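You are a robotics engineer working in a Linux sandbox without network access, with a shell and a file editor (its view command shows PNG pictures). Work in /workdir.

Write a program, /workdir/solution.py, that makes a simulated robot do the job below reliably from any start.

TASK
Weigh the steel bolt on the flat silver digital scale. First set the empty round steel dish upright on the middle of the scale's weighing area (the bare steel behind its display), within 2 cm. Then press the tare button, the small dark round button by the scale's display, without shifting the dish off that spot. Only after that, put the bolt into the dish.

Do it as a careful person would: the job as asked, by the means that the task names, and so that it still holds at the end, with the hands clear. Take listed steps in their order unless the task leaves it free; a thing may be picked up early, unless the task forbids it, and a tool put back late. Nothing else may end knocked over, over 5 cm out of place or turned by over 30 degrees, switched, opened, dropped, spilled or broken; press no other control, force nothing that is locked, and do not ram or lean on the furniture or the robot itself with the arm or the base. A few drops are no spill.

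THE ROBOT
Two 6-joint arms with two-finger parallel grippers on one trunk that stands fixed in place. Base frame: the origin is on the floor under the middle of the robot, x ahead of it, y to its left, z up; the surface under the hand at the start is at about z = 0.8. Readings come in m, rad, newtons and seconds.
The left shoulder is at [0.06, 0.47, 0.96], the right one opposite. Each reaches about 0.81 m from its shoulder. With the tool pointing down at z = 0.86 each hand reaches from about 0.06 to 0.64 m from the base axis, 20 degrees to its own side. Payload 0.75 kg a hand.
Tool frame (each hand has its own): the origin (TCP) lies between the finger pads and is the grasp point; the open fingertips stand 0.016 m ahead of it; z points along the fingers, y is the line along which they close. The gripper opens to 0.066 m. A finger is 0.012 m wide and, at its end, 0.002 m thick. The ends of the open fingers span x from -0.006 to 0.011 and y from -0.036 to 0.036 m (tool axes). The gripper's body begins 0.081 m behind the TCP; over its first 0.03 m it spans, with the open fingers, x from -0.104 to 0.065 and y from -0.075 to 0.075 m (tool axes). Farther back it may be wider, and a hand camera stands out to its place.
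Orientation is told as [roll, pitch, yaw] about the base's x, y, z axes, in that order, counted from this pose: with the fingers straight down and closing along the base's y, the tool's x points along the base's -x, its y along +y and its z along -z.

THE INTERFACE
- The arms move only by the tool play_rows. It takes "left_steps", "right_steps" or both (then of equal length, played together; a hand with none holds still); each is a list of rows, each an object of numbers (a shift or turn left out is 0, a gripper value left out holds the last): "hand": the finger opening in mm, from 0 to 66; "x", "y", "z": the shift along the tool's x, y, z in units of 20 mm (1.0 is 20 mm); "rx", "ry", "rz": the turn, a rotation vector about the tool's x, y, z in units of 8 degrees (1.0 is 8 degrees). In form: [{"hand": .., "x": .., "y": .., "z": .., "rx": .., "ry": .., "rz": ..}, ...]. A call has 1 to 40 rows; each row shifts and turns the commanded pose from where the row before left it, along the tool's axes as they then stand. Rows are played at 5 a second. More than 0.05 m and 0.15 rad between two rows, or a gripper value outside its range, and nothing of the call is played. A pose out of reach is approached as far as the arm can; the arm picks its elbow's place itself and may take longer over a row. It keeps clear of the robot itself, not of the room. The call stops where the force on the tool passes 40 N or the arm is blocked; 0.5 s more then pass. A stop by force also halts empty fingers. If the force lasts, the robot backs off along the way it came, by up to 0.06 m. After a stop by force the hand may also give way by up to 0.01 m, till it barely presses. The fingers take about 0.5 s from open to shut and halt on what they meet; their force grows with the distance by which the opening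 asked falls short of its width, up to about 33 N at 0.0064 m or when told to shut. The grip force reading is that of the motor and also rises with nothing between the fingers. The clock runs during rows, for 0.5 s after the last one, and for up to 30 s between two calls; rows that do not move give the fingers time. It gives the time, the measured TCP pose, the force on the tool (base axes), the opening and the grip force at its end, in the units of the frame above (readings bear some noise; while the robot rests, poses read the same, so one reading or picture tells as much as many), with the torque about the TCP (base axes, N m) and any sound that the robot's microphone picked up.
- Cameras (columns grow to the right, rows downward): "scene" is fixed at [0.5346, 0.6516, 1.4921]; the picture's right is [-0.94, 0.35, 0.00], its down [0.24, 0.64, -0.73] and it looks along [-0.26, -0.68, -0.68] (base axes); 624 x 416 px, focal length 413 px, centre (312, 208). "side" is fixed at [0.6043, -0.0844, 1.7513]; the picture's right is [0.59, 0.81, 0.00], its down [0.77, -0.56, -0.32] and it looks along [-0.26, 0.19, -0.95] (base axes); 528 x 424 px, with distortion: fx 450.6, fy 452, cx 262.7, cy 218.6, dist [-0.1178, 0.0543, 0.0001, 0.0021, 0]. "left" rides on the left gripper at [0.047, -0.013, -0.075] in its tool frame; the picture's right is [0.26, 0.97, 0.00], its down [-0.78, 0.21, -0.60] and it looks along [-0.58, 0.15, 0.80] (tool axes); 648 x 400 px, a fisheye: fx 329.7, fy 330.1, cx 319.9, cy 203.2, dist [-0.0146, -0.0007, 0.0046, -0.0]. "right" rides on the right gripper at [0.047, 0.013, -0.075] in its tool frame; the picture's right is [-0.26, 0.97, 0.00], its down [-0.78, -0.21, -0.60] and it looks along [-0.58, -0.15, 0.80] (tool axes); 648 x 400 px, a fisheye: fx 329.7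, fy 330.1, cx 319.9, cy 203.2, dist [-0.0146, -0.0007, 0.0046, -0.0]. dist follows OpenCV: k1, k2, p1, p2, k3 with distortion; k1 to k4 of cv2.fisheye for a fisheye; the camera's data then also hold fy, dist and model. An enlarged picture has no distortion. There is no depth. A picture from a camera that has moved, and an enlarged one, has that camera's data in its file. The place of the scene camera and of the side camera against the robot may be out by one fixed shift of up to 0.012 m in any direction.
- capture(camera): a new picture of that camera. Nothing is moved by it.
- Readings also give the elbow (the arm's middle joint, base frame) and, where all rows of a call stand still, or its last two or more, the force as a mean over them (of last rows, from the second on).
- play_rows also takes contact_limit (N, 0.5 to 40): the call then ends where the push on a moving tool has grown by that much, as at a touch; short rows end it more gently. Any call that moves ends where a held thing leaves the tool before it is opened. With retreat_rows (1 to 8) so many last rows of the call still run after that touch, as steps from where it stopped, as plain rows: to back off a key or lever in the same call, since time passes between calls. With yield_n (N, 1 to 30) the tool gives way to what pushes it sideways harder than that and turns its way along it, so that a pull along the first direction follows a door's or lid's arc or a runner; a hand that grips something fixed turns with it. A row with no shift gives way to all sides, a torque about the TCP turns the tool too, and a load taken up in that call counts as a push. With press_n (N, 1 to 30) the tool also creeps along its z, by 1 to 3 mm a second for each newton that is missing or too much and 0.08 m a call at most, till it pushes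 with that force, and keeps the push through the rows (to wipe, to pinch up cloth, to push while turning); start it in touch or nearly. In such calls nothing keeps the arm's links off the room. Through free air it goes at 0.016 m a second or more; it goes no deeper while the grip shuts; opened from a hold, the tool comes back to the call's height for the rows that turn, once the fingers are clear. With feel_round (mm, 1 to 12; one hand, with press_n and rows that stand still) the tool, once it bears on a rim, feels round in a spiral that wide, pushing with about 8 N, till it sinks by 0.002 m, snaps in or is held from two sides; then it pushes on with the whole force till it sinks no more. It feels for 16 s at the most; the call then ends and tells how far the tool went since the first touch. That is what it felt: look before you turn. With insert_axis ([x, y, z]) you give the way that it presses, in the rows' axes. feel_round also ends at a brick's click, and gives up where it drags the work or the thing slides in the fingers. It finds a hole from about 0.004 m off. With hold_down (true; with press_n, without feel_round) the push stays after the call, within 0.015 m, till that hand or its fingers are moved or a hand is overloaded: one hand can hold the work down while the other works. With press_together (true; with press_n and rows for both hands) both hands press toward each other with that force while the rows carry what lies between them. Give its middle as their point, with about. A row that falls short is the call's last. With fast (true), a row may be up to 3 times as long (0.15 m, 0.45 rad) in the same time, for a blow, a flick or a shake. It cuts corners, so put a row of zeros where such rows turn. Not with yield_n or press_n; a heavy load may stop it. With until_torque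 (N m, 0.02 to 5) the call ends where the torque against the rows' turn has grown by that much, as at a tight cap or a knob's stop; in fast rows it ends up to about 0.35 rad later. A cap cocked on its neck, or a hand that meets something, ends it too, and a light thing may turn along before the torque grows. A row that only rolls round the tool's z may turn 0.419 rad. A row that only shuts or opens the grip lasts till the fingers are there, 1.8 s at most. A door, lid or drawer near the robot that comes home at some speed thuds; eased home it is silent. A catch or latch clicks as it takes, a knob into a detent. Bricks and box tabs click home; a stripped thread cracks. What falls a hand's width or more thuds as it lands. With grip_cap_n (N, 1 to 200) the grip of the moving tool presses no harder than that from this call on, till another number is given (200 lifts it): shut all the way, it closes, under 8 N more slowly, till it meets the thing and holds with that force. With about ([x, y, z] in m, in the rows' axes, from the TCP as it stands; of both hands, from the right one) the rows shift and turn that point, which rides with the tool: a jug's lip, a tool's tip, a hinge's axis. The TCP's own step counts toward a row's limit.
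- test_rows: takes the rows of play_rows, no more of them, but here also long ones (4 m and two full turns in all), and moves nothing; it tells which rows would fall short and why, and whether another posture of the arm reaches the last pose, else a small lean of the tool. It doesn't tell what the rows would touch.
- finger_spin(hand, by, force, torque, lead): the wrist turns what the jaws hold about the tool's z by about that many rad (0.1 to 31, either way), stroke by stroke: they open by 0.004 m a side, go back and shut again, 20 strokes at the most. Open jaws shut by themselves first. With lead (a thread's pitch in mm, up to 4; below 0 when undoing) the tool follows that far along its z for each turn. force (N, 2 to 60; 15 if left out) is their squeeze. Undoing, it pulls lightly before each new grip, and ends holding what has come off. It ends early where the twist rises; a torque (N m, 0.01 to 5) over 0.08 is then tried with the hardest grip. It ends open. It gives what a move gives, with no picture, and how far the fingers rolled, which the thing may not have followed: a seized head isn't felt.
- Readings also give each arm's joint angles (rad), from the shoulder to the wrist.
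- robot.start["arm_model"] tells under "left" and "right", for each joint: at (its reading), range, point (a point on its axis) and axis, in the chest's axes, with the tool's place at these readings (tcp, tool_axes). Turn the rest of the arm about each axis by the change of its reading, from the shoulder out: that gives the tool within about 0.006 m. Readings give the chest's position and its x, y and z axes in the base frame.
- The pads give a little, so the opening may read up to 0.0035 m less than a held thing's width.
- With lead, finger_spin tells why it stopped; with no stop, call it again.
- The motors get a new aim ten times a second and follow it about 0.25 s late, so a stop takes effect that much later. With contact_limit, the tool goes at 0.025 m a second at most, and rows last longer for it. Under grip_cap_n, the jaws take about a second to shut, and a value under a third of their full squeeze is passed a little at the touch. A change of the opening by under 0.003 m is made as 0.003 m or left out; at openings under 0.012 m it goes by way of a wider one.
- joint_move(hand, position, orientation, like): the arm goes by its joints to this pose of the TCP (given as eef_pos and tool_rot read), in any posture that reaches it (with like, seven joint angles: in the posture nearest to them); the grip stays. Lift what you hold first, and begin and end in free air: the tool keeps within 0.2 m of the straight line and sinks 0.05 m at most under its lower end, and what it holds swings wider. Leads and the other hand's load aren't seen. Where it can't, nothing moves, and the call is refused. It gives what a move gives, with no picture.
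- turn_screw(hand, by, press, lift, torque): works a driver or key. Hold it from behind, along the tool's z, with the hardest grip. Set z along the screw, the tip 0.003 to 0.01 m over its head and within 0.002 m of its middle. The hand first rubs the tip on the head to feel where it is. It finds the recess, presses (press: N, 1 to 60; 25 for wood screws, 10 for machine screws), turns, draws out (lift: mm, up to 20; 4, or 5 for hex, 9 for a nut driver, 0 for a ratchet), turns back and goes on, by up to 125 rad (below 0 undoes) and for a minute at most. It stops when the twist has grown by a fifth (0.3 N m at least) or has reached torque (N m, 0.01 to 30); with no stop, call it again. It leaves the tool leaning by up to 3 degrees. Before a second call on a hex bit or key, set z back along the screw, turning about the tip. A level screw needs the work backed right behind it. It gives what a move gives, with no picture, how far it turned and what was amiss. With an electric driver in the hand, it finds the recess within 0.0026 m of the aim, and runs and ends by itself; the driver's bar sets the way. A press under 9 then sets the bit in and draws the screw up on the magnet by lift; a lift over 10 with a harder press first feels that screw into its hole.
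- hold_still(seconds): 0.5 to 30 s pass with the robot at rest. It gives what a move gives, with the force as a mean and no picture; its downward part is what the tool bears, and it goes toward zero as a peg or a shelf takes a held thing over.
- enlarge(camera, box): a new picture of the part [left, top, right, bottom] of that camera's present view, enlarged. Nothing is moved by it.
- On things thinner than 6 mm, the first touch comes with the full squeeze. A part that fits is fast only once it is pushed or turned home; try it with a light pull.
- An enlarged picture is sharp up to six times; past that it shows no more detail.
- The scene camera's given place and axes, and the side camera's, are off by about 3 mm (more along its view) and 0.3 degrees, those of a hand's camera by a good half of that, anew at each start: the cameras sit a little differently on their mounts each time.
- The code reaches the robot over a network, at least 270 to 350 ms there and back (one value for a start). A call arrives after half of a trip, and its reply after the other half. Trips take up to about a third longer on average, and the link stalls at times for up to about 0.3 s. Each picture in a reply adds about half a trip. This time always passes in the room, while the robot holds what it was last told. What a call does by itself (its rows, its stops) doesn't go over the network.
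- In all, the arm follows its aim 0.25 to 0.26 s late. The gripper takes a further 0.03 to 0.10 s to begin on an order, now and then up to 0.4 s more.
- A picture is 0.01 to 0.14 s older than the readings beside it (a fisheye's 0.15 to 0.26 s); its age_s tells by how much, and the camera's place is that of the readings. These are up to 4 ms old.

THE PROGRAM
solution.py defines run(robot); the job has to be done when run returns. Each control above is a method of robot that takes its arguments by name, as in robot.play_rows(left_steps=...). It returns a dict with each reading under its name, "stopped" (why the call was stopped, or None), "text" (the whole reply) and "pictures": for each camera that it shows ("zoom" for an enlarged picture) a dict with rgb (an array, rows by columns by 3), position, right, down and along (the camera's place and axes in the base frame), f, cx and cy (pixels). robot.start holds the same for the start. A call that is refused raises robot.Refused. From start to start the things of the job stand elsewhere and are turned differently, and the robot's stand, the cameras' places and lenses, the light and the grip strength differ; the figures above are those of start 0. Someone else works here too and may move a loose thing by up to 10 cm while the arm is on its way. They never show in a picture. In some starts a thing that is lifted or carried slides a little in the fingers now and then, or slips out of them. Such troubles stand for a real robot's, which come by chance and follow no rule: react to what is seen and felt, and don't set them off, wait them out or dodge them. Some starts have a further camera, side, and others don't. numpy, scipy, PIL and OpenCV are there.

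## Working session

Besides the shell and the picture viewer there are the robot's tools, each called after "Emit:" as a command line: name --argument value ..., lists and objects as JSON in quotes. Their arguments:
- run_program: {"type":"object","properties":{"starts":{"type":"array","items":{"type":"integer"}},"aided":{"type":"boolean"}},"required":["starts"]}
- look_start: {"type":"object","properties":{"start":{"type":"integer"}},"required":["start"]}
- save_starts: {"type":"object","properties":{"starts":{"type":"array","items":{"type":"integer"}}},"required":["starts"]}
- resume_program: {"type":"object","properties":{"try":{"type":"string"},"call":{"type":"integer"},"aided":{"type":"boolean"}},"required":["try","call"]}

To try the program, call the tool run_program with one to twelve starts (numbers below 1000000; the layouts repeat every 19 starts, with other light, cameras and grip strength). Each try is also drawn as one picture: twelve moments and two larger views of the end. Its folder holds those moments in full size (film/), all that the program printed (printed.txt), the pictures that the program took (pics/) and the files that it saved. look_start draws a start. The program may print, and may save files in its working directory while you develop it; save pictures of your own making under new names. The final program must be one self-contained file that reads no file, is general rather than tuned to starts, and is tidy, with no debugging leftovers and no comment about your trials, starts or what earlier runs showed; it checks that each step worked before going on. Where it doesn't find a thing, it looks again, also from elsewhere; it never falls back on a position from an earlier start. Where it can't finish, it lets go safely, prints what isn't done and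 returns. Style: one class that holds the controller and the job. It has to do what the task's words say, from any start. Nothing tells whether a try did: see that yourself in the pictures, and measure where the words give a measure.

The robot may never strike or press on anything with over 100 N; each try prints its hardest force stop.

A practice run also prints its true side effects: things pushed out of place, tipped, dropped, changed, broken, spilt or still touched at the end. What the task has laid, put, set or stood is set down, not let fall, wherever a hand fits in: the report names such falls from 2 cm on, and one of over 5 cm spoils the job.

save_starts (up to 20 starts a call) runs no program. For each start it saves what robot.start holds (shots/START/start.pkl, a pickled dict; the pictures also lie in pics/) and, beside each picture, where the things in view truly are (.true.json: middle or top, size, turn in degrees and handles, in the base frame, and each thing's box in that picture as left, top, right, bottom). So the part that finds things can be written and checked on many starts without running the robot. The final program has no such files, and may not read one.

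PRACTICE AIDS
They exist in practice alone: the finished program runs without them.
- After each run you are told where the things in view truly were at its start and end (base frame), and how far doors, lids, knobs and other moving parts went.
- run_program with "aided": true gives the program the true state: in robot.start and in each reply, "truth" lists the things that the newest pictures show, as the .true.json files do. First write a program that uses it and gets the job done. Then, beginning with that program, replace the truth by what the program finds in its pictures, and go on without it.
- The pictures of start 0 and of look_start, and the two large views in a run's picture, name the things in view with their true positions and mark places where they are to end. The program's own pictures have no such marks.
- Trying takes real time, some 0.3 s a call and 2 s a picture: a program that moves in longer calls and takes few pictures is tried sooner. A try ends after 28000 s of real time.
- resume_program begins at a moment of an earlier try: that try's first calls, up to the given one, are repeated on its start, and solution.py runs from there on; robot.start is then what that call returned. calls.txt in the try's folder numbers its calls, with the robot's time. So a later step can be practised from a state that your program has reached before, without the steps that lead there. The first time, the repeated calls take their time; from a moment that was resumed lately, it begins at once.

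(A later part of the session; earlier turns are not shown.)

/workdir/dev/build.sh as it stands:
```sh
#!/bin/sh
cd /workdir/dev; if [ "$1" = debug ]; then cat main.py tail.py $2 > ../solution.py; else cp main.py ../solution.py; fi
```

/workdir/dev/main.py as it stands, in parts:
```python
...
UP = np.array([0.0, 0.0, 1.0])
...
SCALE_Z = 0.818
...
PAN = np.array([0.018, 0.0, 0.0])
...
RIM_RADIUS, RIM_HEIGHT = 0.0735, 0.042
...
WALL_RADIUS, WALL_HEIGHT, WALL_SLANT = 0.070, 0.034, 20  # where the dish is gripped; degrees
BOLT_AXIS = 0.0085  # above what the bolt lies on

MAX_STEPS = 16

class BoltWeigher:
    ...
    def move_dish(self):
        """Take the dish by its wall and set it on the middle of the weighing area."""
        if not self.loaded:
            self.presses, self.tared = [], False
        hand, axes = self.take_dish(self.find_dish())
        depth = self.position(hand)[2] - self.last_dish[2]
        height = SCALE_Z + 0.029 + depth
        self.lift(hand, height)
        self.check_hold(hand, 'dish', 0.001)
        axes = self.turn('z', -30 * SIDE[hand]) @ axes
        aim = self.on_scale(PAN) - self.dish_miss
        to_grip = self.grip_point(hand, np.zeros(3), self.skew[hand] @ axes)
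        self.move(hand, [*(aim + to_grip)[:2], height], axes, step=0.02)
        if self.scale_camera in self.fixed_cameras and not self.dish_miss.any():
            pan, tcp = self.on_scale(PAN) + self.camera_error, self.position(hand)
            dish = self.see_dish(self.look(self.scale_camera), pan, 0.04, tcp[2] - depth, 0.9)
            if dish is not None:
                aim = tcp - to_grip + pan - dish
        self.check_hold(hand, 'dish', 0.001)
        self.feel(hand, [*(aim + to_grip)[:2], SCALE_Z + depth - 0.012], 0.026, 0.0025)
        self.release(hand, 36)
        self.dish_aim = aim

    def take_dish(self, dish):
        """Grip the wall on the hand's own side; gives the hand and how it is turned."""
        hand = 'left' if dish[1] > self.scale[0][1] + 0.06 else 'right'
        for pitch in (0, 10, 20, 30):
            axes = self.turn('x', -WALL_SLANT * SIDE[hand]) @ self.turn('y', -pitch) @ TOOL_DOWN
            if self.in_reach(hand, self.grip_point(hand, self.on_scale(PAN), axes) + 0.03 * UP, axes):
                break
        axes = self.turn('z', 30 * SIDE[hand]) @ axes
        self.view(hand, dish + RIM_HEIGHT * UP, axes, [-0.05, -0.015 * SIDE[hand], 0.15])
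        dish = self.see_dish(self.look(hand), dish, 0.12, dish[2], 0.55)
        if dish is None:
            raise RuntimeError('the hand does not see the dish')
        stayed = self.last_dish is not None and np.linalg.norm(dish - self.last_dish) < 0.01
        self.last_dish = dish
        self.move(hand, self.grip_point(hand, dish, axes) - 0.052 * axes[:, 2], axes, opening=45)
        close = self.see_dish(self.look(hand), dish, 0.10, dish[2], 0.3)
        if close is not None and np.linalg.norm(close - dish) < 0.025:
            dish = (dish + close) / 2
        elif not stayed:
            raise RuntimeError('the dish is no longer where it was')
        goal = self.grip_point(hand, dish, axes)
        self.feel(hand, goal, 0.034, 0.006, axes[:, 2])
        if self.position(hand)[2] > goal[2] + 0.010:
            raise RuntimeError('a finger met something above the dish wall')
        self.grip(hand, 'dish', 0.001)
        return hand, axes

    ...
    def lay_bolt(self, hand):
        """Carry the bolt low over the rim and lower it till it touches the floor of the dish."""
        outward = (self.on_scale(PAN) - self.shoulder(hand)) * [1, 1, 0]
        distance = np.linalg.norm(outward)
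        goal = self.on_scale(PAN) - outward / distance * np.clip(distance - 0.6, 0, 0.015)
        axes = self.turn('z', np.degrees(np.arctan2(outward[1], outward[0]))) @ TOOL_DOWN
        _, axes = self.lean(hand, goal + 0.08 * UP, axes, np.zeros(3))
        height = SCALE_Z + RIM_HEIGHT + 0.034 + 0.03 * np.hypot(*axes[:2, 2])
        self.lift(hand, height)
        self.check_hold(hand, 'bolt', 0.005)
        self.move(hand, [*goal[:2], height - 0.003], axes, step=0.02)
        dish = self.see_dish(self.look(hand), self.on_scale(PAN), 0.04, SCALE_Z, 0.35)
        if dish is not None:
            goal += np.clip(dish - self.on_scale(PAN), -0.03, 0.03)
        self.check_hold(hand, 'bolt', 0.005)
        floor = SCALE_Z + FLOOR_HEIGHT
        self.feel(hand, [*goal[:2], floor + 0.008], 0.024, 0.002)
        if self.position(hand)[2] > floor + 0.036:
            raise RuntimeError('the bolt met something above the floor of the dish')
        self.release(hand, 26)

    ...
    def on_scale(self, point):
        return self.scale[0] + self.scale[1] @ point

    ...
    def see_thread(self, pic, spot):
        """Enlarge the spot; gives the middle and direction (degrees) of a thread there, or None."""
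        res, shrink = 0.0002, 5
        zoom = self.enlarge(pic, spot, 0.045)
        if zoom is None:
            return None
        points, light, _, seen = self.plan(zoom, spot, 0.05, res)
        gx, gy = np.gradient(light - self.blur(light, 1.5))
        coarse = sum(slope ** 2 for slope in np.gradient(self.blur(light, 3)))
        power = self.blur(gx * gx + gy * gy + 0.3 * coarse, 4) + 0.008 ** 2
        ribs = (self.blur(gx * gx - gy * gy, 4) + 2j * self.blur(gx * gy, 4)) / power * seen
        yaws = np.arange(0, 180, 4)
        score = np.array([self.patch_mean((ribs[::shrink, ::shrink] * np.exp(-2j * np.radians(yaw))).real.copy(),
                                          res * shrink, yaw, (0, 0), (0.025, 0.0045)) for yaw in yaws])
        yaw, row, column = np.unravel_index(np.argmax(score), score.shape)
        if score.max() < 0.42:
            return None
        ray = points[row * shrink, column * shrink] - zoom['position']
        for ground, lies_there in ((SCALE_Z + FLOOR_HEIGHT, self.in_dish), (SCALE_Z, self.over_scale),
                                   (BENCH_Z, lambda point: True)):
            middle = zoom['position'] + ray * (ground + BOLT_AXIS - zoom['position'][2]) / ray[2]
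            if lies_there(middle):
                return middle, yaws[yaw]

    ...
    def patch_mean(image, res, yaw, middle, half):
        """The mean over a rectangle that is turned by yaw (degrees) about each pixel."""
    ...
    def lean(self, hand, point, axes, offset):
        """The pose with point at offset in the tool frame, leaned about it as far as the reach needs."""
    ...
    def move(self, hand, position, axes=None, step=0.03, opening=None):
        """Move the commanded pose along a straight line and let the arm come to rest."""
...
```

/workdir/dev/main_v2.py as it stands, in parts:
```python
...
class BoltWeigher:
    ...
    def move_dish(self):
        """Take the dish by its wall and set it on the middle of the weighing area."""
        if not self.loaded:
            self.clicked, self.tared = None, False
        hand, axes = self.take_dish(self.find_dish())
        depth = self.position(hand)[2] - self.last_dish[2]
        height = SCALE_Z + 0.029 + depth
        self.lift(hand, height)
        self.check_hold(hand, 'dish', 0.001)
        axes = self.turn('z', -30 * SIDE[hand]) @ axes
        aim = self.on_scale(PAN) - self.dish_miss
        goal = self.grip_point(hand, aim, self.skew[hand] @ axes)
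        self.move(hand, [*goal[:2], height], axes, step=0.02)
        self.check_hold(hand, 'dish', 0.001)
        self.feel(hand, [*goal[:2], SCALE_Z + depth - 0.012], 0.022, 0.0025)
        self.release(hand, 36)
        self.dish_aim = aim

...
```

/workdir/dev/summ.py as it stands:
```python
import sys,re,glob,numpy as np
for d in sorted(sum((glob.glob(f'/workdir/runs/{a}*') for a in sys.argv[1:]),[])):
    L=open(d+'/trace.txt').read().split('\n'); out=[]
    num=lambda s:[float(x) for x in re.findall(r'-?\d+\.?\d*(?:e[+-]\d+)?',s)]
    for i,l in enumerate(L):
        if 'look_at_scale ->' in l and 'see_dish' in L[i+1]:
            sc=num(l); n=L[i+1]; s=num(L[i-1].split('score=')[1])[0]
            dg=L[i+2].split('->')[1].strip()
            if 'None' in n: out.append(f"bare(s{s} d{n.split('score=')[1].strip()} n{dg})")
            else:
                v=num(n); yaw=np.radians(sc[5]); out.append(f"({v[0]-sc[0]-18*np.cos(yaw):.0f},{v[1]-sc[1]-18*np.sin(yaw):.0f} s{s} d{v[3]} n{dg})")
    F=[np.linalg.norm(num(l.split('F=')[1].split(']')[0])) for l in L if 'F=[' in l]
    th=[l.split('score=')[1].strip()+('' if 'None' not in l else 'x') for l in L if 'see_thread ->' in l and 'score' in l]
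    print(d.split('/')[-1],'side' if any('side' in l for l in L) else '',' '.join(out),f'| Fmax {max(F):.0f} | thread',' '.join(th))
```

View /workdir/dev/m1.png

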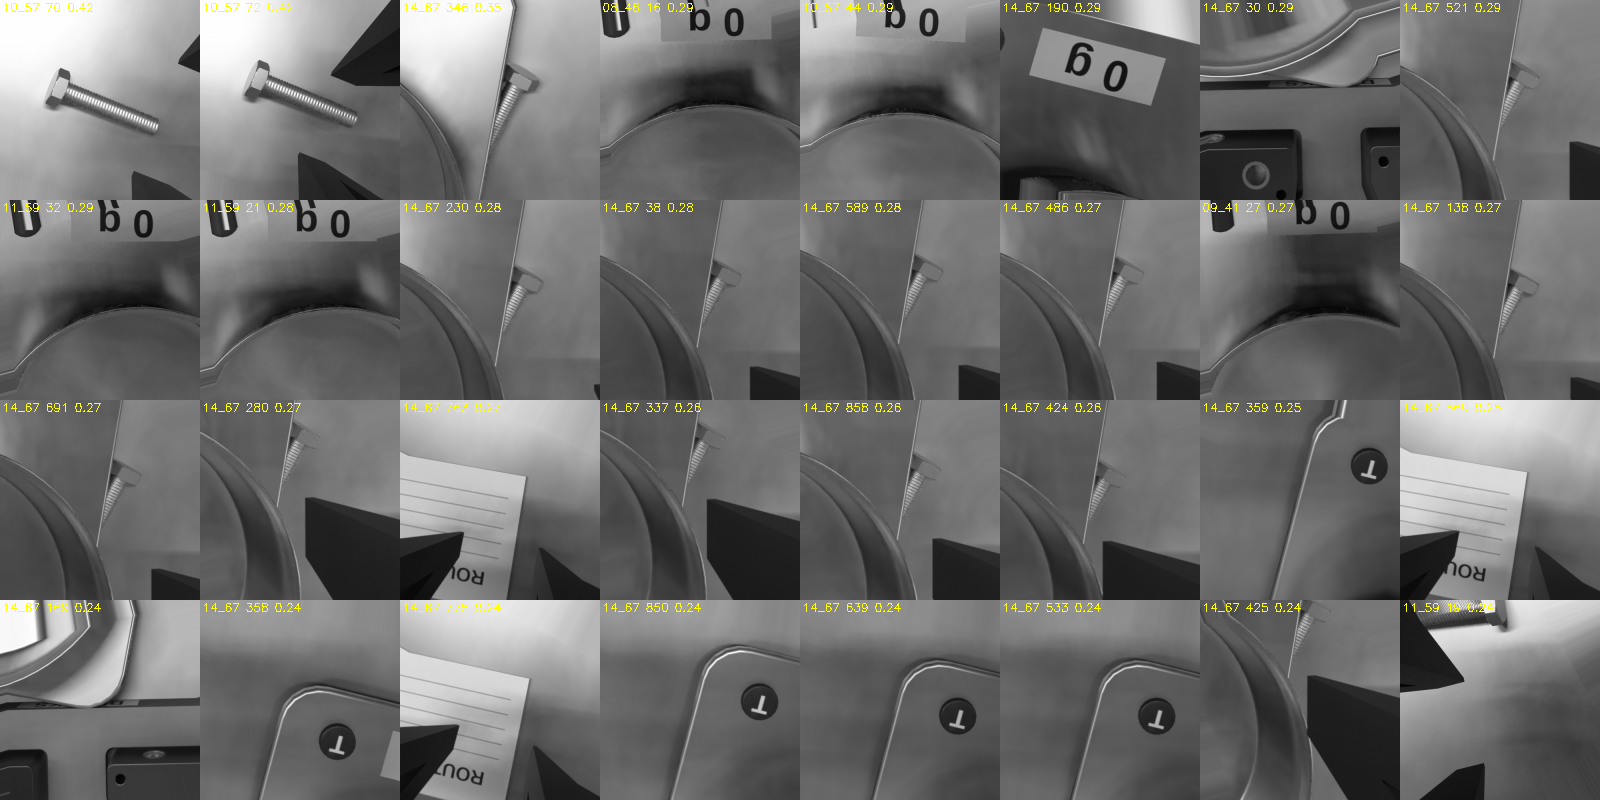

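```bash
cd /workdir/dev; python3 - <<'E'
s=open('main.py').read()
def rep(a,b):
    global s
    assert s.count(a)==1,a
    s=s.replace(a,b)
rep("BOLT_AXIS = 0.0085  # above what the bolt lies on\n","BOLT_AXIS = 0.0085  # above what the bolt lies on\nCLEARANCE = 0.062  # under what is carried, which may tip in the fingers\n")
rep("height = SCALE_Z + 0.029 + depth","height = SCALE_Z + CLEARANCE + depth")
rep("self.on_scale(PAN), axes) + 0.03 * UP, axes)","self.on_scale(PAN), axes) + 0.05 * UP, axes)")
rep('"""Carry the bolt low over the rim and lower it till it touches the floor of the dish."""','"""Carry the bolt over the rim and lower it till it touches the floor of the dish."""')
rep("self.lean(hand, goal + 0.08 * UP, axes, np.zeros(3))","self.lean(hand, goal + 0.09 * UP, axes, np.zeros(3))")
rep("height = SCALE_Z + RIM_HEIGHT + 0.034 + 0.03 * np.hypot(*axes[:2, 2])","height = SCALE_Z + RIM_HEIGHT + CLEARANCE")
rep("self.move(hand, [*goal[:2], height - 0.003], axes, step=0.02)","self.move(hand, [*goal[:2], height], axes, step=0.02)")
rep("""        yaws = np.arange(0, 180, 4)
        score = np.array([self.patch_mean((ribs[::shrink, ::shrink] * np.exp(-2j * np.radians(yaw))).real.copy(),
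                                          res * shrink, yaw, (0, 0), (0.025, 0.0045)) for yaw in yaws])
        yaw, row, column = np.unravel_index(np.argmax(score), score.shape)
        if score.max() < 0.42:
            return None
""","""        yaws, score = np.arange(0, 180, 4), []
        for yaw in yaws:  # unlike ruled lines, the ribs of a thread end at the sides of the shank
            across = (ribs[::shrink, ::shrink] * np.exp(-2j * np.radians(yaw))).real.copy()
            shank, *flanks = (self.patch_mean(across, res * shrink, yaw, (0, y), (0.025, width))
                              for y, width in ((0, 0.0045), (-0.011, 0.003), (0.011, 0.003)))
            score.append(shank * (shank - np.max(flanks, 0).clip(0) > 0.35))
        if np.max(score) == 0:
            return None
        yaw, row, column = np.unravel_index(np.argmax(score), np.shape(score))
""")
open('main.py','w').write(s)
E
./build.sh debug; grep -h -A1 "lay_bolt/capture" ../runs/014*/trace.txt | grep see_dish
```

```text
    see_dish -> [485.8  42.2 818. ] score=0.56 
    see_dish -> [422.7  95.9 818. ] score=0.44 
    see_dish -> [467.   90.7 818. ] score=0.42 
    see_dish -> [433.5  55.3 818. ] score=0.45 
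    see_dish -> [472.4   4.2 818. ] score=0.50 
    see_dish -> [312.1 112.4 818. ] score=0.52 
    see_dish -> [421.4 115.4 818. ] score=0.48 
    see_dish -> [331.9  11.5 818. ] score=0.50 
    see_dish -> [426.6  -4.6 818. ] score=0.54 
    see_dish -> [493.4  56.4 818. ] score=0.50 
    see_dish -> [311.3  98.9 818. ] score=0.44 
```

Emit:
run_program --starts '[67,73,74,76,77,78]'

```text
start 67: the program ran to its end; ended at 257 s after 158 calls; force stops 0; side effects: none; picture: runs/015_start67/film.png
truly, at the start (base frame, m): steel parts dish middle [0.364, -0.262, 0.821], turned -48.0 degrees; parts scale pan top [0.434, 0.0, 0.818], turned -90.0 degrees; parts scale tare button middle [0.33, -0.055, 0.819], slid to -0.0 (shut 0.0, open 0.002); bolt middle [0.422, 0.146, 0.809], turned -69.0 degrees; screw dish top [0.364, -0.262, 0.814], turned -48.0 degrees; parts scale middle [0.416, 0.0, 0.809], turned -90.0 degrees; nut middle [0.356, 0.19, 0.804], turned -90.0 degrees; valve housing middle [0.591, 0.122, 0.819], turned -89.0 degrees; valve housing middle [0.589, 0.216, 0.819], turned -89.0 degrees; part tray middle [0.628, -0.05, 0.808], turned -92.0 degrees; dust plug middle [0.664, 0.009, 0.835], turned -92.0 degrees; part tray middle [0.626, 0.17, 0.808], turned -89.0 degrees; cell lamp switch middle [0.545, 0.332, 0.867], turned to 90.0 degrees (shut 0.0, open 90.0); valve housing middle [0.666, -0.004, 0.819], turned -92.0 degrees; valve housing middle [0.663, 0.124, 0.819], turned -89.0 degrees; dust plug middle [0.661, -0.085, 0.835], turned -92.0 degrees
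truly, at the end (base frame, m): steel parts dish middle [0.447, 0.003, 0.839], turned 33.0 degrees; parts scale pan top [0.434, 0.0, 0.818], turned -90.0 degrees; parts scale tare button middle [0.33, -0.055, 0.819], slid to -0.0 (shut 0.0, open 0.002); bolt middle [0.448, 0.003, 0.839], turned -56.0 degrees; screw dish top [0.447, 0.003, 0.832], turned 33.0 degrees; nut middle [0.356, 0.19, 0.804], turned -90.0 degrees; start button middle [0.545, 0.382, 0.862], slid to -0.0 (shut 0.0, open 0.004); cell lamp switch middle [0.545, 0.332, 0.867], turned to 90.0 degrees (shut 0.0, open 90.0); reset button middle [0.545, 0.428, 0.862], slid to -0.0 (shut 0.0, open 0.004); shuttle switch middle [0.545, 0.482, 0.867], turned to 0.0 degrees (shut 0.0, open 90.0); bench emergency stop middle [0.553, 0.545, 0.899], slid to 0.0 (shut 0.0, open 0.007); route card middle [0.54, -0.52, 0.801], turned -87.0 degrees; code reader middle [0.64, -0.349, 0.883], turned -160.0 degrees
truly, parts that move: parts scale tare button slides from 0 (shut) to 2 (open) mm: -0 at the start, -0 to 1.2 on the way, -0 at the end; cell lamp switch turns from 0 (shut) to 90 (open) degrees: 90 at the start, 90 to 90 on the way, 90 at the end; start button slides from 0 (shut) to 4 (open) mm: -0 at the start, -0 to -0 on the way, -0 at the end; reset button slides from 0 (shut) to 4 (open) mm: -0 at the start, -0 to -0 on the way, -0 at the end; shuttle switch turns from 0 (shut) to 90 (open) degrees: 0 at the start, 0 to 0 on the way, 0 at the end; bench emergency stop slides from 0 (shut) to 7 (open) mm: 0 at the start, 0 to 0 on the way, 0 at the end; tools drawer slides from 0 (shut) to 400 (open) mm: 0 at the start, 0 to 0 on the way, 0 at the end
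Trouble: stopped in row 10 (left hand): the held thing left the tool; the commanded pose is now the measured one
Done: the bolt is on the tared scale.

start 73: the program ran to its end; ended at 158 s after 95 calls; force stops 0; side effects: none; picture: runs/015_start73/film.png
truly, at the start (base frame, m): steel parts dish middle [0.487, -0.269, 0.821], turned -6.0 degrees; parts scale pan top [0.44, 0.05, 0.818], turned -90.0 degrees; parts scale tare button middle [0.336, -0.005, 0.819], slid to -0.0 (shut 0.0, open 0.002); bolt middle [0.479, 0.174, 0.809], turned -6.0 degrees; screw dish top [0.487, -0.269, 0.814], turned -6.0 degrees; parts scale middle [0.422, 0.05, 0.809], turned -90.0 degrees; nut middle [0.362, 0.24, 0.804], turned -90.0 degrees; valve housing middle [0.597, 0.172, 0.819], turned -89.0 degrees; valve housing middle [0.595, 0.266, 0.819], turned -89.0 degrees; part tray middle [0.634, 0.0, 0.808], turned -92.0 degrees; dust plug middle [0.67, 0.059, 0.835], turned -92.0 degrees; part tray middle [0.632, 0.22, 0.808], turned -89.0 degrees; cell lamp switch middle [0.545, 0.382, 0.867], turned to 90.0 degrees (shut 0.0, open 90.0); valve housing middle [0.672, 0.046, 0.819], turned -92.0 degrees; dust plug middle [0.667, -0.035, 0.835], turned -92.0 degrees; valve housing middle [0.669, 0.174, 0.819], turned -89.0 degrees
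truly, at the end (base frame, m): steel parts dish middle [0.433, 0.049, 0.839], turned 24.0 degrees; parts scale pan top [0.44, 0.05, 0.818], turned -90.0 degrees; parts scale tare button middle [0.336, -0.005, 0.819], slid to -0.0 (shut 0.0, open 0.002); bolt middle [0.427, 0.046, 0.841], turned -53.0 degrees; screw dish top [0.433, 0.049, 0.832], turned 24.0 degrees; nut middle [0.362, 0.24, 0.804], turned -90.0 degrees; cell lamp switch middle [0.545, 0.382, 0.867], turned to 90.0 degrees (shut 0.0, open 90.0); start button middle [0.545, 0.432, 0.862], slid to -0.0 (shut 0.0, open 0.004); reset button middle [0.545, 0.478, 0.862], slid to -0.0 (shut 0.0, open 0.004); shuttle switch middle [0.545, 0.532, 0.867], turned to 0.0 degrees (shut 0.0, open 90.0); route card middle [0.54, -0.47, 0.801], turned -87.0 degrees; bench emergency stop middle [0.553, 0.595, 0.899], slid to 0.0 (shut 0.0, open 0.007); valve housing middle [0.595, 0.266, 0.819], turned -89.0 degrees; code reader middle [0.646, -0.299, 0.883], turned -160.0 degrees
truly, parts that move: parts scale tare button slides from 0 (shut) to 2 (open) mm: -0 at the start, -0 to 1.6 on the way, -0 at the end; cell lamp switch turns from 0 (shut) to 90 (open) degrees: 90 at the start, 90 to 90 on the way, 90 at the end; start button slides from 0 (shut) to 4 (open) mm: -0 at the start, -0 to -0 on the way, -0 at the end; reset button slides from 0 (shut) to 4 (open) mm: -0 at the start, -0 to -0 on the way, -0 at the end; shuttle switch turns from 0 (shut) to 90 (open) degrees: 0 at the start, 0 to 0 on the way, 0 at the end; bench emergency stop slides from 0 (shut) to 7 (open) mm: 0 at the start, 0 to 0 on the way, 0 at the end; tools drawer slides from 0 (shut) to 400 (open) mm: 0 at the start, 0 to 0 on the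 way, 0 at the end; ultrasonic bath timer knob turns from 0 (shut) to 270 (open) degrees: 0 at the start, 0 to 0 on the way, 0 at the end
Done: the bolt is on the tared scale.

start 74: the program ran to its end; ended at 188 s after 108 calls; force stops 0; side effects: none; picture: runs/015_start74/film.png
truly, at the start (base frame, m): steel parts dish middle [0.44, -0.19, 0.821], turned -140.0 degrees; parts scale pan top [0.488, 0.05, 0.818], turned -90.0 degrees; parts scale tare button middle [0.384, -0.005, 0.819], slid to -0.0 (shut 0.0, open 0.002); bolt middle [0.527, 0.301, 0.809], turned 150.0 degrees; screw dish top [0.44, -0.19, 0.814], turned -140.0 degrees; nut middle [0.41, 0.24, 0.804], turned -90.0 degrees; parts scale middle [0.47, 0.05, 0.809], turned -90.0 degrees; sponge middle [0.68, -0.19, 0.816]; code reader middle [0.694, -0.299, 0.883], turned -160.0 degrees
truly, at the end (base frame, m): steel parts dish middle [0.485, 0.056, 0.839], turned -83.0 degrees; parts scale pan top [0.488, 0.05, 0.818], turned -90.0 degrees; parts scale tare button middle [0.384, -0.005, 0.819], slid to -0.0 (shut 0.0, open 0.002); bolt middle [0.475, 0.047, 0.841], turned 129.0 degrees; screw dish top [0.485, 0.056, 0.832], turned -83.0 degrees; nut middle [0.41, 0.24, 0.804], turned -90.0 degrees; cell lamp switch middle [0.595, 0.382, 0.867], turned to 90.0 degrees (shut 0.0, open 90.0); start button middle [0.595, 0.432, 0.862], slid to -0.0 (shut 0.0, open 0.004); reset button middle [0.595, 0.478, 0.862], slid to -0.0 (shut 0.0, open 0.004); shuttle switch middle [0.595, 0.532, 0.867], turned to 0.0 degrees (shut 0.0, open 90.0); route card middle [0.59, -0.47, 0.801], turned -87.0 degrees; bench emergency stop middle [0.603, 0.595, 0.899], slid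 to 0.0 (shut 0.0, open 0.007)
truly, parts that move: parts scale tare button slides from 0 (shut) to 2 (open) mm: -0 at the start, -0 to 2 on the way, -0 at the end; cell lamp switch turns from 0 (shut) to 90 (open) degrees: 90 at the start, 90 to 90 on the way, 90 at the end; start button slides from 0 (shut) to 4 (open) mm: -0 at the start, -0 to -0 on the way, -0 at the end; reset button slides from 0 (shut) to 4 (open) mm: -0 at the start, -0 to -0 on the way, -0 at the end; shuttle switch turns from 0 (shut) to 90 (open) degrees: 0 at the start, 0 to 0 on the way, 0 at the end; bench emergency stop slides from 0 (shut) to 7 (open) mm: 0 at the start, 0 to 0 on the way, 0 at the end; tools drawer slides from 0 (shut) to 400 (open) mm: 0 at the start, 0 to 0 on the way, 0 at the end; spares drawer slides from 0 (shut) to 400 (open) mm: 0 at the start, 0 to 0 on the way, 0 at the end
Trouble: stopped in row 4 (right hand): the held thing left the tool; the commanded pose is now the measured one
Done: the bolt is on the tared scale.

start 76: the program ran to its end; ended at 169 s after 96 calls; force stops 0; side effects: none; picture: runs/015_start76/film.png
truly, at the start (base frame, m): steel parts dish middle [0.395, -0.187, 0.821], turned -95.0 degrees; parts scale pan top [0.468, 0.1, 0.818], turned -90.0 degrees; parts scale tare button middle [0.364, 0.045, 0.819], slid to -0.0 (shut 0.0, open 0.002); bolt middle [0.489, 0.315, 0.809], turned 70.0 degrees; screw dish top [0.395, -0.187, 0.814], turned -95.0 degrees; parts scale middle [0.45, 0.1, 0.809], turned -90.0 degrees; nut middle [0.39, 0.29, 0.804], turned -90.0 degrees; valve housing middle [0.625, 0.222, 0.819], turned -89.0 degrees; sponge middle [0.66, -0.14, 0.816]; code reader middle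 [0.674, -0.249, 0.883], turned -160.0 degrees; valve housing middle [0.623, 0.316, 0.819], turned -88.0 degrees; part tray middle [0.662, 0.05, 0.808], turned -92.0 degrees; part tray middle [0.66, 0.27, 0.808], turned -88.0 degrees; dust plug middle [0.695, 0.015, 0.835], turned -92.0 degrees; cell lamp switch middle [0.595, 0.432, 0.867], turned to 90.0 degrees (shut 0.0, open 90.0); dust plug middle [0.698, 0.109, 0.835], turned -92.0 degrees
truly, at the end (base frame, m): steel parts dish middle [0.47, 0.103, 0.839], turned -75.0 degrees; parts scale pan top [0.468, 0.1, 0.818], turned -90.0 degrees; parts scale tare button middle [0.364, 0.045, 0.819], slid to -0.0 (shut 0.0, open 0.002); bolt middle [0.47, 0.109, 0.841], turned -40.0 degrees; screw dish top [0.47, 0.103, 0.832], turned -75.0 degrees; nut middle [0.39, 0.29, 0.804], turned -90.0 degrees; cell lamp switch middle [0.595, 0.432, 0.867], turned to 90.0 degrees (shut 0.0, open 90.0); start button middle [0.595, 0.482, 0.862], slid to -0.0 (shut 0.0, open 0.004); parts scale middle [0.45, 0.1, 0.809], turned -90.0 degrees; reset button middle [0.595, 0.528, 0.862], slid to -0.0 (shut 0.0, open 0.004); route card middle [0.59, -0.42, 0.801], turned -87.0 degrees
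truly, parts that move: parts scale tare button slides from 0 (shut) to 2 (open) mm: -0 at the start, -0 to 1.4 on the way, -0 at the end; cell lamp switch turns from 0 (shut) to 90 (open) degrees: 90 at the start, 90 to 90 on the way, 90 at the end; start button slides from 0 (shut) to 4 (open) mm: -0 at the start, -0 to -0 on the way, -0 at the end; reset button slides from 0 (shut) to 4 (open) mm: -0 at the start, -0 to -0 on the way, -0 at the end; tools drawer slides from 0 (shut) to 400 (open) mm: 0 at the start, 0 to 0 on the way, 0 at the end; spares drawer slides from 0 (shut) to 400 (open) mm: 0 at the start, 0 to 0 on the way, 0 at the end; shuttle switch turns from 0 (shut) to 90 (open) degrees: 0 at the start, 0 to 0 on the way, 0 at the end
Done: the bolt is on the tared scale.

start 77: the program ran to its end; ended at 169 s after 99 calls; force stops 0; side effects: none; picture: runs/015_start77/film.png
truly, at the start (base frame, m): steel parts dish middle [0.42, -0.2, 0.821], turned -139.0 degrees; parts scale pan top [0.456, 0.05, 0.818], turned -90.0 degrees; parts scale tare button middle [0.352, -0.005, 0.819], slid to -0.0 (shut 0.0, open 0.002); bolt middle [0.521, 0.205, 0.809], turned -57.0 degrees; screw dish top [0.42, -0.2, 0.814], turned -139.0 degrees; nut middle [0.378, 0.24, 0.804], turned -90.0 degrees; parts scale middle [0.438, 0.05, 0.809], turned -90.0 degrees; cell lamp switch middle [0.545, 0.382, 0.867], turned to 90.0 degrees (shut 0.0, open 90.0); valve housing middle [0.613, 0.172, 0.819], turned -89.0 degrees; valve housing middle [0.611, 0.266, 0.819], turned -89.0 degrees; start button middle [0.545, 0.432, 0.862], slid to -0.0 (shut 0.0, open 0.004); part tray middle [0.648, 0.22, 0.808], turned -89.0 degrees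; valve housing middle [0.685, 0.174, 0.819], turned -89.0 degrees; dust plug middle [0.686, 0.059, 0.835], turned -92.0 degrees; part tray middle [0.65, 0.0, 0.808], turned -92.0 degrees; reset button middle [0.545, 0.478, 0.862], slid to -0.0 (shut 0.0, open 0.004)
truly, at the end (base frame, m): steel parts dish middle [0.446, 0.053, 0.839], turned -96.0 degrees; parts scale pan top [0.456, 0.05, 0.818], turned -90.0 degrees; parts scale tare button middle [0.352, -0.005, 0.819], slid to -0.0 (shut 0.0, open 0.002); bolt middle [0.439, 0.048, 0.841], turned -50.0 degrees; screw dish top [0.446, 0.053, 0.832], turned -96.0 degrees; nut middle [0.378, 0.24, 0.804], turned -90.0 degrees; cell lamp switch middle [0.545, 0.382, 0.867], turned to 90.0 degrees (shut 0.0, open 90.0); start button middle [0.545, 0.432, 0.862], slid to -0.0 (shut 0.0, open 0.004); reset button middle [0.545, 0.478, 0.862], slid to -0.0 (shut 0.0, open 0.004); shuttle switch middle [0.545, 0.532, 0.867], turned to 0.0 degrees (shut 0.0, open 90.0); route card middle [0.54, -0.47, 0.801], turned -87.0 degrees; bench emergency stop middle [0.553, 0.595, 0.899], slid to 0.0 (shut 0.0, open 0.007)
truly, parts that move: parts scale tare button slides from 0 (shut) to 2 (open) mm: -0 at the start, -0 to 2 on the way, -0 at the end; cell lamp switch turns from 0 (shut) to 90 (open) degrees: 90 at the start, 90 to 90 on the way, 90 at the end; start button slides from 0 (shut) to 4 (open) mm: -0 at the start, -0 to -0 on the way, -0 at the end; reset button slides from 0 (shut) to 4 (open) mm: -0 at the start, -0 to -0 on the way, -0 at the end; shuttle switch turns from 0 (shut) to 90 (open) degrees: 0 at the start, 0 to 0 on the way, 0 at the end; bench emergency stop slides from 0 (shut) to 7 (open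) mm: 0 at the start, 0 to 0 on the way, 0 at the end; tools drawer slides from 0 (shut) to 400 (open) mm: 0 at the start, 0 to 0 on the way, 0 at the end
Done: the bolt is on the tared scale.

start 78: the program ran to its end; ended at 178 s after 101 calls; force stops 0; side effects: none; picture: runs/015_start78/film.png
truly, at the start (base frame, m): steel parts dish middle [0.39, -0.132, 0.821], turned 179.0 degrees; parts scale pan top [0.458, 0.05, 0.818], turned -90.0 degrees; parts scale tare button middle [0.354, -0.005, 0.819], slid to -0.0 (shut 0.0, open 0.002); bolt middle [0.458, 0.304, 0.809], turned -80.0 degrees; screw dish top [0.39, -0.132, 0.814], turned 179.0 degrees; nut middle [0.38, 0.24, 0.804], turned -90.0 degrees; parts scale middle [0.44, 0.05, 0.809], turned -90.0 degrees; cell lamp switch middle [0.545, 0.382, 0.867], turned to 90.0 degrees (shut 0.0, open 90.0); sponge middle [0.65, -0.19, 0.816]; code reader middle [0.664, -0.299, 0.883], turned -160.0 degrees; valve housing middle [0.615, 0.172, 0.819], turned -89.0 degrees; start button middle [0.545, 0.432, 0.862], slid to -0.0 (shut 0.0, open 0.004); valve housing middle [0.613, 0.266, 0.819], turned -88.0 degrees; part tray middle [0.652, 0.0, 0.808], turned -92.0 degrees; dust plug middle [0.685, -0.035, 0.835], turned -92.0 degrees; valve housing middle [0.686, -0.048, 0.819], turned -92.0 degrees
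truly, at the end (base frame, m): steel parts dish middle [0.455, 0.043, 0.839], turned -150.0 degrees; parts scale pan top [0.458, 0.05, 0.818], turned -90.0 degrees; parts scale tare button middle [0.354, -0.005, 0.819], slid to -0.0 (shut 0.0, open 0.002); bolt middle [0.458, 0.036, 0.841], turned -51.0 degrees; screw dish top [0.455, 0.043, 0.832], turned -150.0 degrees; nut middle [0.38, 0.24, 0.804], turned -90.0 degrees; cell lamp switch middle [0.545, 0.382, 0.867], turned to 90.0 degrees (shut 0.0, open 90.0); start button middle [0.545, 0.432, 0.862], slid to -0.0 (shut 0.0, open 0.004); reset button middle [0.545, 0.478, 0.862], slid to -0.0 (shut 0.0, open 0.004); shuttle switch middle [0.545, 0.532, 0.867], turned to 0.0 degrees (shut 0.0, open 90.0); route card middle [0.54, -0.47, 0.801], turned -87.0 degrees; bench emergency stop middle [0.553, 0.595, 0.899], slid to 0.0 (shut 0.0, open 0.007)
truly, parts that move: parts scale tare button slides from 0 (shut) to 2 (open) mm: -0 at the start, -0 to 1.5 on the way, -0 at the end; cell lamp switch turns from 0 (shut) to 90 (open) degrees: 90 at the start, 90 to 90 on the way, 90 at the end; start button slides from 0 (shut) to 4 (open) mm: -0 at the start, -0 to -0 on the way, -0 at the end; reset button slides from 0 (shut) to 4 (open) mm: -0 at the start, -0 to -0 on the way, -0 at the end; shuttle switch turns from 0 (shut) to 90 (open) degrees: 0 at the start, 0 to 0 on the way, 0 at the end; bench emergency stop slides from 0 (shut) to 7 (open) mm: 0 at the start, 0 to 0 on the way, 0 at the end; tools drawer slides from 0 (shut) to 400 (open) mm: 0 at the start, 0 to 0 on the way, 0 at the end
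Done: the bolt is on the tared scale.
```

```bash
cd /workdir/dev; python3 summ.py 015 | cut -c1-300; grep -v "feel/feel" ../runs/015_start74/trace.txt | sed -n 18,62p | cut -c1-210; echo; grep -v "feel/feel" ../runs/015_start67/trace.txt | sed -n 18,150p | grep -v "PIC" | cut -c1-190
```

```text
015_start67  bare(s1.2 d0.27 n1) (-18,-9 s1.36 d1.08 n3) (9,2 s1.3 d0.99 n3) (9,3 s1.32 d0.96 n1) (11,3 s1.32 d1.21 n1) (11,3 s1.34 d1.2 n2) | Fmax 26 | thread 0.61 0.58 0.51 -0.00x -0.00x -0.00x 0.67 0.64 0.59 0.67
015_start73  bare(s1.07 d0.25 n1) (-6,0 s1.18 d1.12 n3) (-7,-0 s1.05 d1.09 n1) (-8,-1 s1.42 d0.95 n2) | Fmax 29 | thread 0.56 0.62 0.56 0.66
015_start74  bare(s1.2 d0.39 n1) bare(s1.14 d0.30 n1) (-5,4 s1.24 d1.0 n3) (-6,5 s1.16 d0.95 n1) (-6,4 s1.39 d0.98 n2) | Fmax 30 | thread 0.80 0.74 0.68 0.80
015_start76  bare(s1.13 d0.32 n1) (1,4 s1.26 d1.0 n3) (-0,3 s1.23 d0.9 n1) (2,4 s1.25 d1.16 n2) | Fmax 33 | thread 0.39 0.42 0.42 0.71
015_start77  bare(s1.15 d0.35 n1) (-12,2 s1.26 d1.1 n3) (-12,2 s1.22 d1.12 n1) (-12,2 s1.39 d0.94 n2) | Fmax 34 | thread 0.74 0.76 0.69 -0.00x 0.67
015_start78  bare(s1.27 d0.31 n1) (-5,-8 s1.23 d1.11 n3) (-6,-8 s1.2 d0.96 n1) (-5,-8 s1.38 d1.1 n2) | Fmax 30 | thread 0.59 0.53 0.47 -0.00x 0.66
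10 t=22 move_dish/take_dish r p=[ 385.9 -265.3  889.5] F=[2.7, 2.2, 7.2] op=0.0451  lag=[1.3 2.6 7.4]
11 PIC[4] move_dish/take_dish/capture right 
    see_dish -> [ 437.1 -195.2  800. ] score=0.57 
    feel goal [ 401.6 -256.5  834. ]
19 t=35 move_dish/take_dish/grip/set_opening r p=[ 401.1 -256.6  833.1] F=[-7.1, -5.1, 5.2] op=0.0025 
20 t=38 move_dish/lift r p=[ 395.7 -260.1  912.6] F=[-0.8, -0.6, -13.7] op=0.0025  lag=[ -5.4  -2.2 -14.5]
21 t=40 move_dish r p=[ 423.4 -198.3  925.9] F=[0.9, -0.9, -1.4] op=0.0 stopped in row 4 (right hand): the held thing left the tool; the commanded pose is now the measured one
22 t=42 let_go/lift r p=[ 421.3 -200.   931.7] F=[-2.2, -0.9, -9.7] op=0.0  lag=[ -2.1  -1.7 -12.3]
23 t=44 inspect/view r p=[354.   23.2 970.3] F=[-14.1, -25.4, -7.4] op=0.0661  lag=[ 0.7 -2.2  1.6]
24 PIC[5] inspect/look_at_scale/capture right 
    see_scale -> ([469.3  44.3 814.6], rot[ 2.1 -0.8  0.7]) score=1.14 
    look_at_scale ->  ([469.   41.1 818. ], rot[-0.  -0.  -0.1]) skew rot[-0.8  0.3 -0.1]
    see_dish -> None score=0.30 
    count_digits -> 1 
    inspect -> None centred=False tared=False loaded=False presses=[]
25 t=50 move_dish/find_dish/overviews/park r p=[ 241.5 -379.4 1059.9] F=[10.4, 4.8, 4.7] op=0.0661  lag=[ 1.5  0.6 -0.1]
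26 PIC[6] move_dish/find_dish/overviews/capture scene 
    see_dish -> [ 397.5 -215.4  800. ] score=1.46 
27 t=53 move_dish/take_dish/view r p=[ 301.4 -231.7  973.2] F=[0.6, -1.9, 5.5] op=0.0661  lag=[-0.1 -0.5  5.7]
28 PIC[7] move_dish/take_dish/capture right 
    see_dish -> [ 399.1 -226.   800. ] score=1.26 
29 t=55 move_dish/take_dish r p=[ 348.9 -294.3  887.6] F=[0.4, 2.9, 7.8] op=0.0451  lag=[1.4 2.9 5.5]
30 PIC[8] move_dish/take_dish/capture right 
    see_dish -> [ 400.5 -224.1  800. ] score=0.58 
    feel goal [ 364.8 -285.7  834. ]
38 t=68 move_dish/take_dish/grip/set_opening r p=[ 364.1 -285.9  833.3] F=[-3.9, -2.1, 6.0] op=0.0039 
39 t=71 move_dish/lift r p=[ 358.6 -289.8  915.6] F=[0.2, 0.4, -14.5] op=0.0039  lag=[ -4.4  -1.7 -11.7]
40 t=75 move_dish r p=[486.9 -32.4 909.7] F=[-20.4, -18.7, -6.2] op=0.0036  lag=[ 0.2 -3.5 -3.6]
41 PIC[9] move_dish/capture scene 
    see_dish -> [480.2  42.2 876.4] score=1.00 
    feel goal [489.7 -21.2 839.3]
51 t=92 move_dish/release/set_opening r p=[493.1 -20.6 854. ] F=[-12.1, -10.9, -2.6] op=0.0356 
52 t=95 move_dish/release r p=[472.4 -46.  913.8] F=[17.1, 17.8, -1.2] op=0.0356  lag=[ -0.1   2.2 -15.8]
53 t=97 inspect/view r p=[355.3  23.9 970.5] F=[-12.7, -25.5, -8.2] op=0.0655  lag=[ 2.  -1.5  1.8]
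54 PIC[10] inspect/look_at_scale/capture right 
    see_scale -> ([469.2  44.5 816. ], rot[ 1.7 -1.5  0.7]) score=1.24 
    look_at_scale ->  ([469.   41.1 818. ], rot[-0.  -0.  -0.1]) skew rot[-0.8  0.3 -0.1]
    see_dish -> [481.9  45.5 818. ] score=1.00 
    count_digits -> 3 
    inspect -> None centred=True tared=False loaded=False presses=[]
55 t=100 press_tare/view r p=[381.1 -12.5 884.5] F=[3.4, 5.4, 6.9] op=0.0445  lag=[0.7 2.5 7.3]
56 PIC[11] press_tare/capture right 
    see_button -> [383.3 -10.1 821. ] score=0.91 
57 t=102 press_tare/set_opening r p=[380.9 -12.9 883.4] F=[0.8, 1.1, 4.7] op=0.0 
    feel goal [385.4  -9.4 827.5]

10 t=21 move_dish/take_dish r p=[ 311.1 -333.9  888.1] F=[0.5, 1.3, 7.2] op=0.045  lag=[1.6 2.1 5.2]
    see_dish -> [ 371.3 -263.9  800. ] score=0.57 
    feel goal [ 327.3 -322.6  834. ]
19 t=34 move_dish/take_dish/grip/set_opening r p=[ 329.8 -322.6  832.6] F=[1.7, -1.2, 3.9] op=0.0035 
20 t=37 move_dish/lift r p=[ 324.3 -325.4  917.1] F=[0.4, 1.9, -12.5] op=0.0035  lag=[-4.4 -1.8 -9.5]
21 t=41 move_dish r p=[431.9 -84.8 909.4] F=[-15.7, -13.0, -3.6] op=0.0037  lag=[-1.5 -3.  -3.2]
    see_dish -> None score=0.67 
    feel goal [433.4 -81.8 838.6]
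31 t=55 move_dish/release/set_opening r p=[435.2 -81.2 852.9] F=[0.2, 0.7, 2.2] op=0.0357 
32 t=57 move_dish/release r p=[ 430.3 -111.1  913.6] F=[-0.4, -0.1, -7.7] op=0.0357  lag=[ -2.9  -1.4 -16.3]
33 t=60 inspect/view r p=[313.9  -7.1 985.6] F=[-10.1, -22.0, -7.4] op=0.0658  lag=[ 1.6 -1.8  4.4]
    see_scale -> ([405.9 -10.5 813.5], rot[ 1.6  0.2 -4. ]) score=1.36 
    look_at_scale ->  ([410.7 -11.8 818. ], rot[-0.   0.  -0.7]) skew rot[-2.  -1.4  3.4]
    see_dish -> [411. -21. 818.] score=1.08 
    count_digits -> 3 
    inspect -> None centred=False tared=False loaded=False presses=[]
35 t=64 move_dish/find_dish/overviews/park r p=[ 240.6 -378.9 1060.6] F=[8.5, 6.0, 3.7] op=0.0658  lag=[0.6 1.1 0.6]
    see_dish -> [4.21e+02 7.00e-01 8.00e+02] score=1.05 
37 t=69 move_dish/take_dish/view r p=[345.3 -34.7 997.1] F=[-8.8, -13.5, -3.6] op=0.0658  lag=[ 0.3 -3.7  1.3]
    see_dish -> [406.7 -17.8 818. ] score=1.11 
39 t=71 move_dish/take_dish r p=[362.2 -93.4 892.6] F=[9.0, 13.5, -1.1] op=0.0446  lag=[-0.6  0.4 -8.3]
    see_dish -> [424.9 -23.1 818. ] score=0.59 
    feel goal [380.8 -81.1 852. ]
48 t=84 move_dish/take_dish/grip/set_opening r p=[384.2 -80.7 852.3] F=[-4.9, -6.6, 1.3] op=0.003 
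49 t=86 move_dish/lift r p=[380.2 -83.6 906.4] F=[0.2, 0.7, -12.2] op=0.003  lag=[ -3.1  -4.4 -21.9]
50 t=88 move_dish r p=[449.  -74.7 912.6] F=[-16.0, -11.9, -5.6] op=0.003  lag=[-2.2 -1.8 -1.7]
    feel goal [451.2 -72.9 840.3]
60 t=104 move_dish/release/set_opening r p=[451.5 -72.3 857.3] F=[-4.0, -3.2, 0.9] op=0.0355 
61 t=106 move_dish/release r p=[ 448.5 -102.   917.3] F=[-0.4, 0.3, -8.2] op=0.0355  lag=[ -2.8  -1.2 -16.8]
62 t=109 inspect/view r p=[311.1  -7.  985.2] F=[-11.3, -21.7, -7.8] op=0.0654  lag=[-1.2 -1.7  4. ]
    see_scale -> ([406.1 -10.9 813.7], rot[ 2.7  0.1 -3.7]) score=1.30 
    look_at_scale ->  ([410.7 -11.8 818. ], rot[-0.   0.  -0.7]) skew rot[-2.  -1.4  3.4]
    see_dish -> [437.2  -9.9 818. ] score=0.99 
    count_digits -> 3 
    inspect -> None centred=True tared=False loaded=False presses=[]
64 t=112 press_tare/view r p=[321.  -69.  865.5] F=[9.3, 16.8, -2.3] op=0.0445  lag=[ -0.5  -1.9 -11.7]
    see_button -> [328.5 -62.2 821. ] score=0.92 
66 t=114 press_tare/set_opening r p=[322.  -70.1 865.4] F=[8.4, 14.7, -3.2] op=0.0 
    feel goal [331.1 -61.3 827.5]
75 t=127 press_tare r p=[333.7 -58.5 837.1] F=[-1.2, -0.1, 6.6] op=0.0  lag=[0.8 0.  7.6]
76 t=129 press_tare/lift r p=[331.8 -62.9 887.2] F=[0.9, 1.1, -7.6] op=0.0  lag=[ -1.1  -4.4 -14.3]
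77 t=132 inspect/view r p=[313.   -7.4 985.8] F=[-10.4, -18.6, -6.4] op=0.0659  lag=[ 0.7 -2.1  4.6]
    see_scale -> ([405.9 -10.5 814.3], rot[ 2.7  0.  -3.8]) score=1.32 
    look_at_scale ->  ([410.7 -11.8 818. ], rot[-0.   0.  -0.7]) skew rot[-2.  -1.4  3.4]
    see_dish -> [437.4  -9.5 818. ] score=0.96 
    count_digits -> 1 
    inspect -> None centred=True tared=True loaded=False presses=[True]
79 t=136 move_bolt/find_bolt/overviews/park r p=[ 241.5 -380.7 1061.6] F=[7.9, 6.6, 3.8] op=0.0659  lag=[ 1.5 -0.7  1.6]
    see_strips -> ([408.3 143.8 808.5], [547.8  89.8 808.5], [511.8  50.8 808.5]) score=0.60 
81 t=140 move_bolt/find_bolt/view l p=[ 372.2  146.4 1002.1] F=[-11.5, 12.6, -5.9] op=0.0659  lag=[-1.1  2.6  3.6]
    see_strips -> ([431.5 143.  808.5], [392.5  80.  808.5]) score=0.45 
    see_thread -> ([434.6 137.1 808.5], 112) score=0.61 
84 t=145 move_bolt/take_bolt/view l p=[431.5 137.4 914.5] F=[-10.0, 7.7, 0.4] op=0.0301  lag=[-3.1  0.3  6. ]
    see_thread -> ([428.7 136.2 808.5], 116) score=0.58 
87 t=148 move_bolt/take_bolt/view l p=[430.6 135.7 866.3] F=[2.3, -1.1, 5.9] op=0.0301  lag=[ 1.9 -0.5  9.8]
    see_thread -> ([422.8 145.3 808.5], 112) score=0.51 
    feel goal [423.9 143.1 809. ]
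103 t=169 move_bolt/take_bolt/grip/set_opening l p=[423.9 143.8 815.7] F=[-4.0, 3.1, 1.7] op=0.0083 
104 t=172 move_bolt/lay_bolt/lift l p=[420.2 146.  905.2] F=[2.0, -0.8, 0.8] op=0.0 stopped in row 10 (left hand): the held thing left the tool; the commanded pose is now the measured one
105 t=174 let_go/lift l p=[419.2 147.8 929.2] F=[0.1, 0.2, -8.3] op=0.0  lag=[ -1.    1.8 -14.8]
106 t=177 inspect/view l p=[308.4  -9.6 982.9] F=[-11.6, 21.4, -6.9] op=0.0659  lag=[-0.5  1.9  3.7]
    see_scale -> ([425.   -8.4 820.1], rot[ 1.1 -1.8 -0.4]) score=1.32 
    look_at_scale ->  ([410.7 -11.8 818. ], rot[-0.   0.  -0.7]) skew rot[0. 0. 0.]
    see_dish -> [439.6  -8.8 818. ] score=1.21 
    count_digits -> 1 
    see_strips -> ([372.9 -15.3 840.5], [491.4  -7.8 840.5], [483.9 -40.8 840.5]) score=0.33 
    see_thread -> None score=-0.00 
    see_thread -> None score=-0.00 
    see_thread -> None score=-0.00 
    inspect -> None centred=True tared=True loaded=False presses=[True]
111 t=184 move_bolt/find_bolt/overviews/park l p=[ 239.7  376.5 1059.6] F=[9.0, -6.2, 3.4] op=0.0659  lag=[-0.3 -3.5 -0.4]
    see_strips -> ([399.3 137.8 808.5], [547.8  89.8 808.5], [511.8  50.8 808.5]) score=0.57 
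113 t=189 move_bolt/find_bolt/view l p=[ 362.6  141.2 1004.2] F=[-10.7, 13.4, -4.6] op=0.0659  lag=[-1.7  3.4  5.7]
    see_strips -> ([424.  137.  808.5], [425.5  78.5 808.5], [398.5  78.5 808.5]) score=0.45 
    see_thread -> ([428.1 131.1 808.5], 124) score=0.67 
116 t=193 move_bolt/take_bolt/view l p=[424.7 132.1 912.9] F=[-12.4, 11.4, -1.5] op=0.0299  lag=[-3.4  1.   4.4]
    see_thread -> ([422.2 130.2 808.5], 124) score=0.64 
119 t=195 move_bolt/take_bolt/view l p=[425.1 131.  864.3] F=[2.5, -1.9, 5.7] op=0.0299  lag=[2.9 0.8 7.8]
    see_thread -> ([414.3 138.3 808.5], 124) score=0.59 
    feel goal [415.7 136.2 809. ]
135 t=217 move_bolt/take_bolt/grip/set_opening l p=[414.6 136.1 815.7] F=[3.5, -2.4, 2.1] op=0.0085 
136 t=220 move_bolt/lay_bolt/lift l p=[409.6 139.7 919.8] F=[-0.3, -0.9, -8.8] op=0.0085  lag=[ -2.6   2.9 -16.2]
137 t=223 move_bolt/lay_bolt l p=[425.   -2.6 923.7] F=[-12.4, 16.4, -2.8] op=0.0085  lag=[0.4 4.  1.7]
    see_dish -> [450.1  -5.3 818. ] score=0.60 
    feel goal [4.46e+02 1.00e-01 8.40e+02]
153 t=246 move_bolt/lay_bolt/release/set_opening l p=[446.3   1.1 850.9] F=[-14.9, 18.7, 0.2] op=0.0266 
154 t=249 move_bolt/lay_bolt/release l p=[432.8  17.1 911.6] F=[16.5, -20.4, -1.9] op=0.0266  lag=[ -1.6  -0.2 -17.7]
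155 t=252 inspect/view l p=[309.8  -9.9 960.8] F=[1.5, 0.3, -7.9] op=0.0659  lag=[  0.9   1.6 -18.4]
    see_scale -> ([424.   -8.4 820.1], rot[ 1.  -1.9 -0.3]) score=1.34 
    look_at_scale ->  ([410.7 -11.8 818. ], rot[-0.   0.  -0.7]) skew rot[0. 0. 0.]
    see_dish -> [440.1  -9.  818. ] score=1.20 
    count_digits -> 2 
    see_strips -> ([444.9 -10.8 840.5], [372.9 -10.8 840.5], [492.9  -9.3 840.5]) score=0.40 
    see_thread -> ([447.  -10.7 840.5], 124) score=0.67 
    inspect -> None centred=True tared=True loaded=True presses=[True]
158 t=257 park l p=[ 239.7  378.7 1061.6] F=[8.3, -6.6, 4.0] op=0.0659  lag=[-0.3 -1.3  1.6]
```

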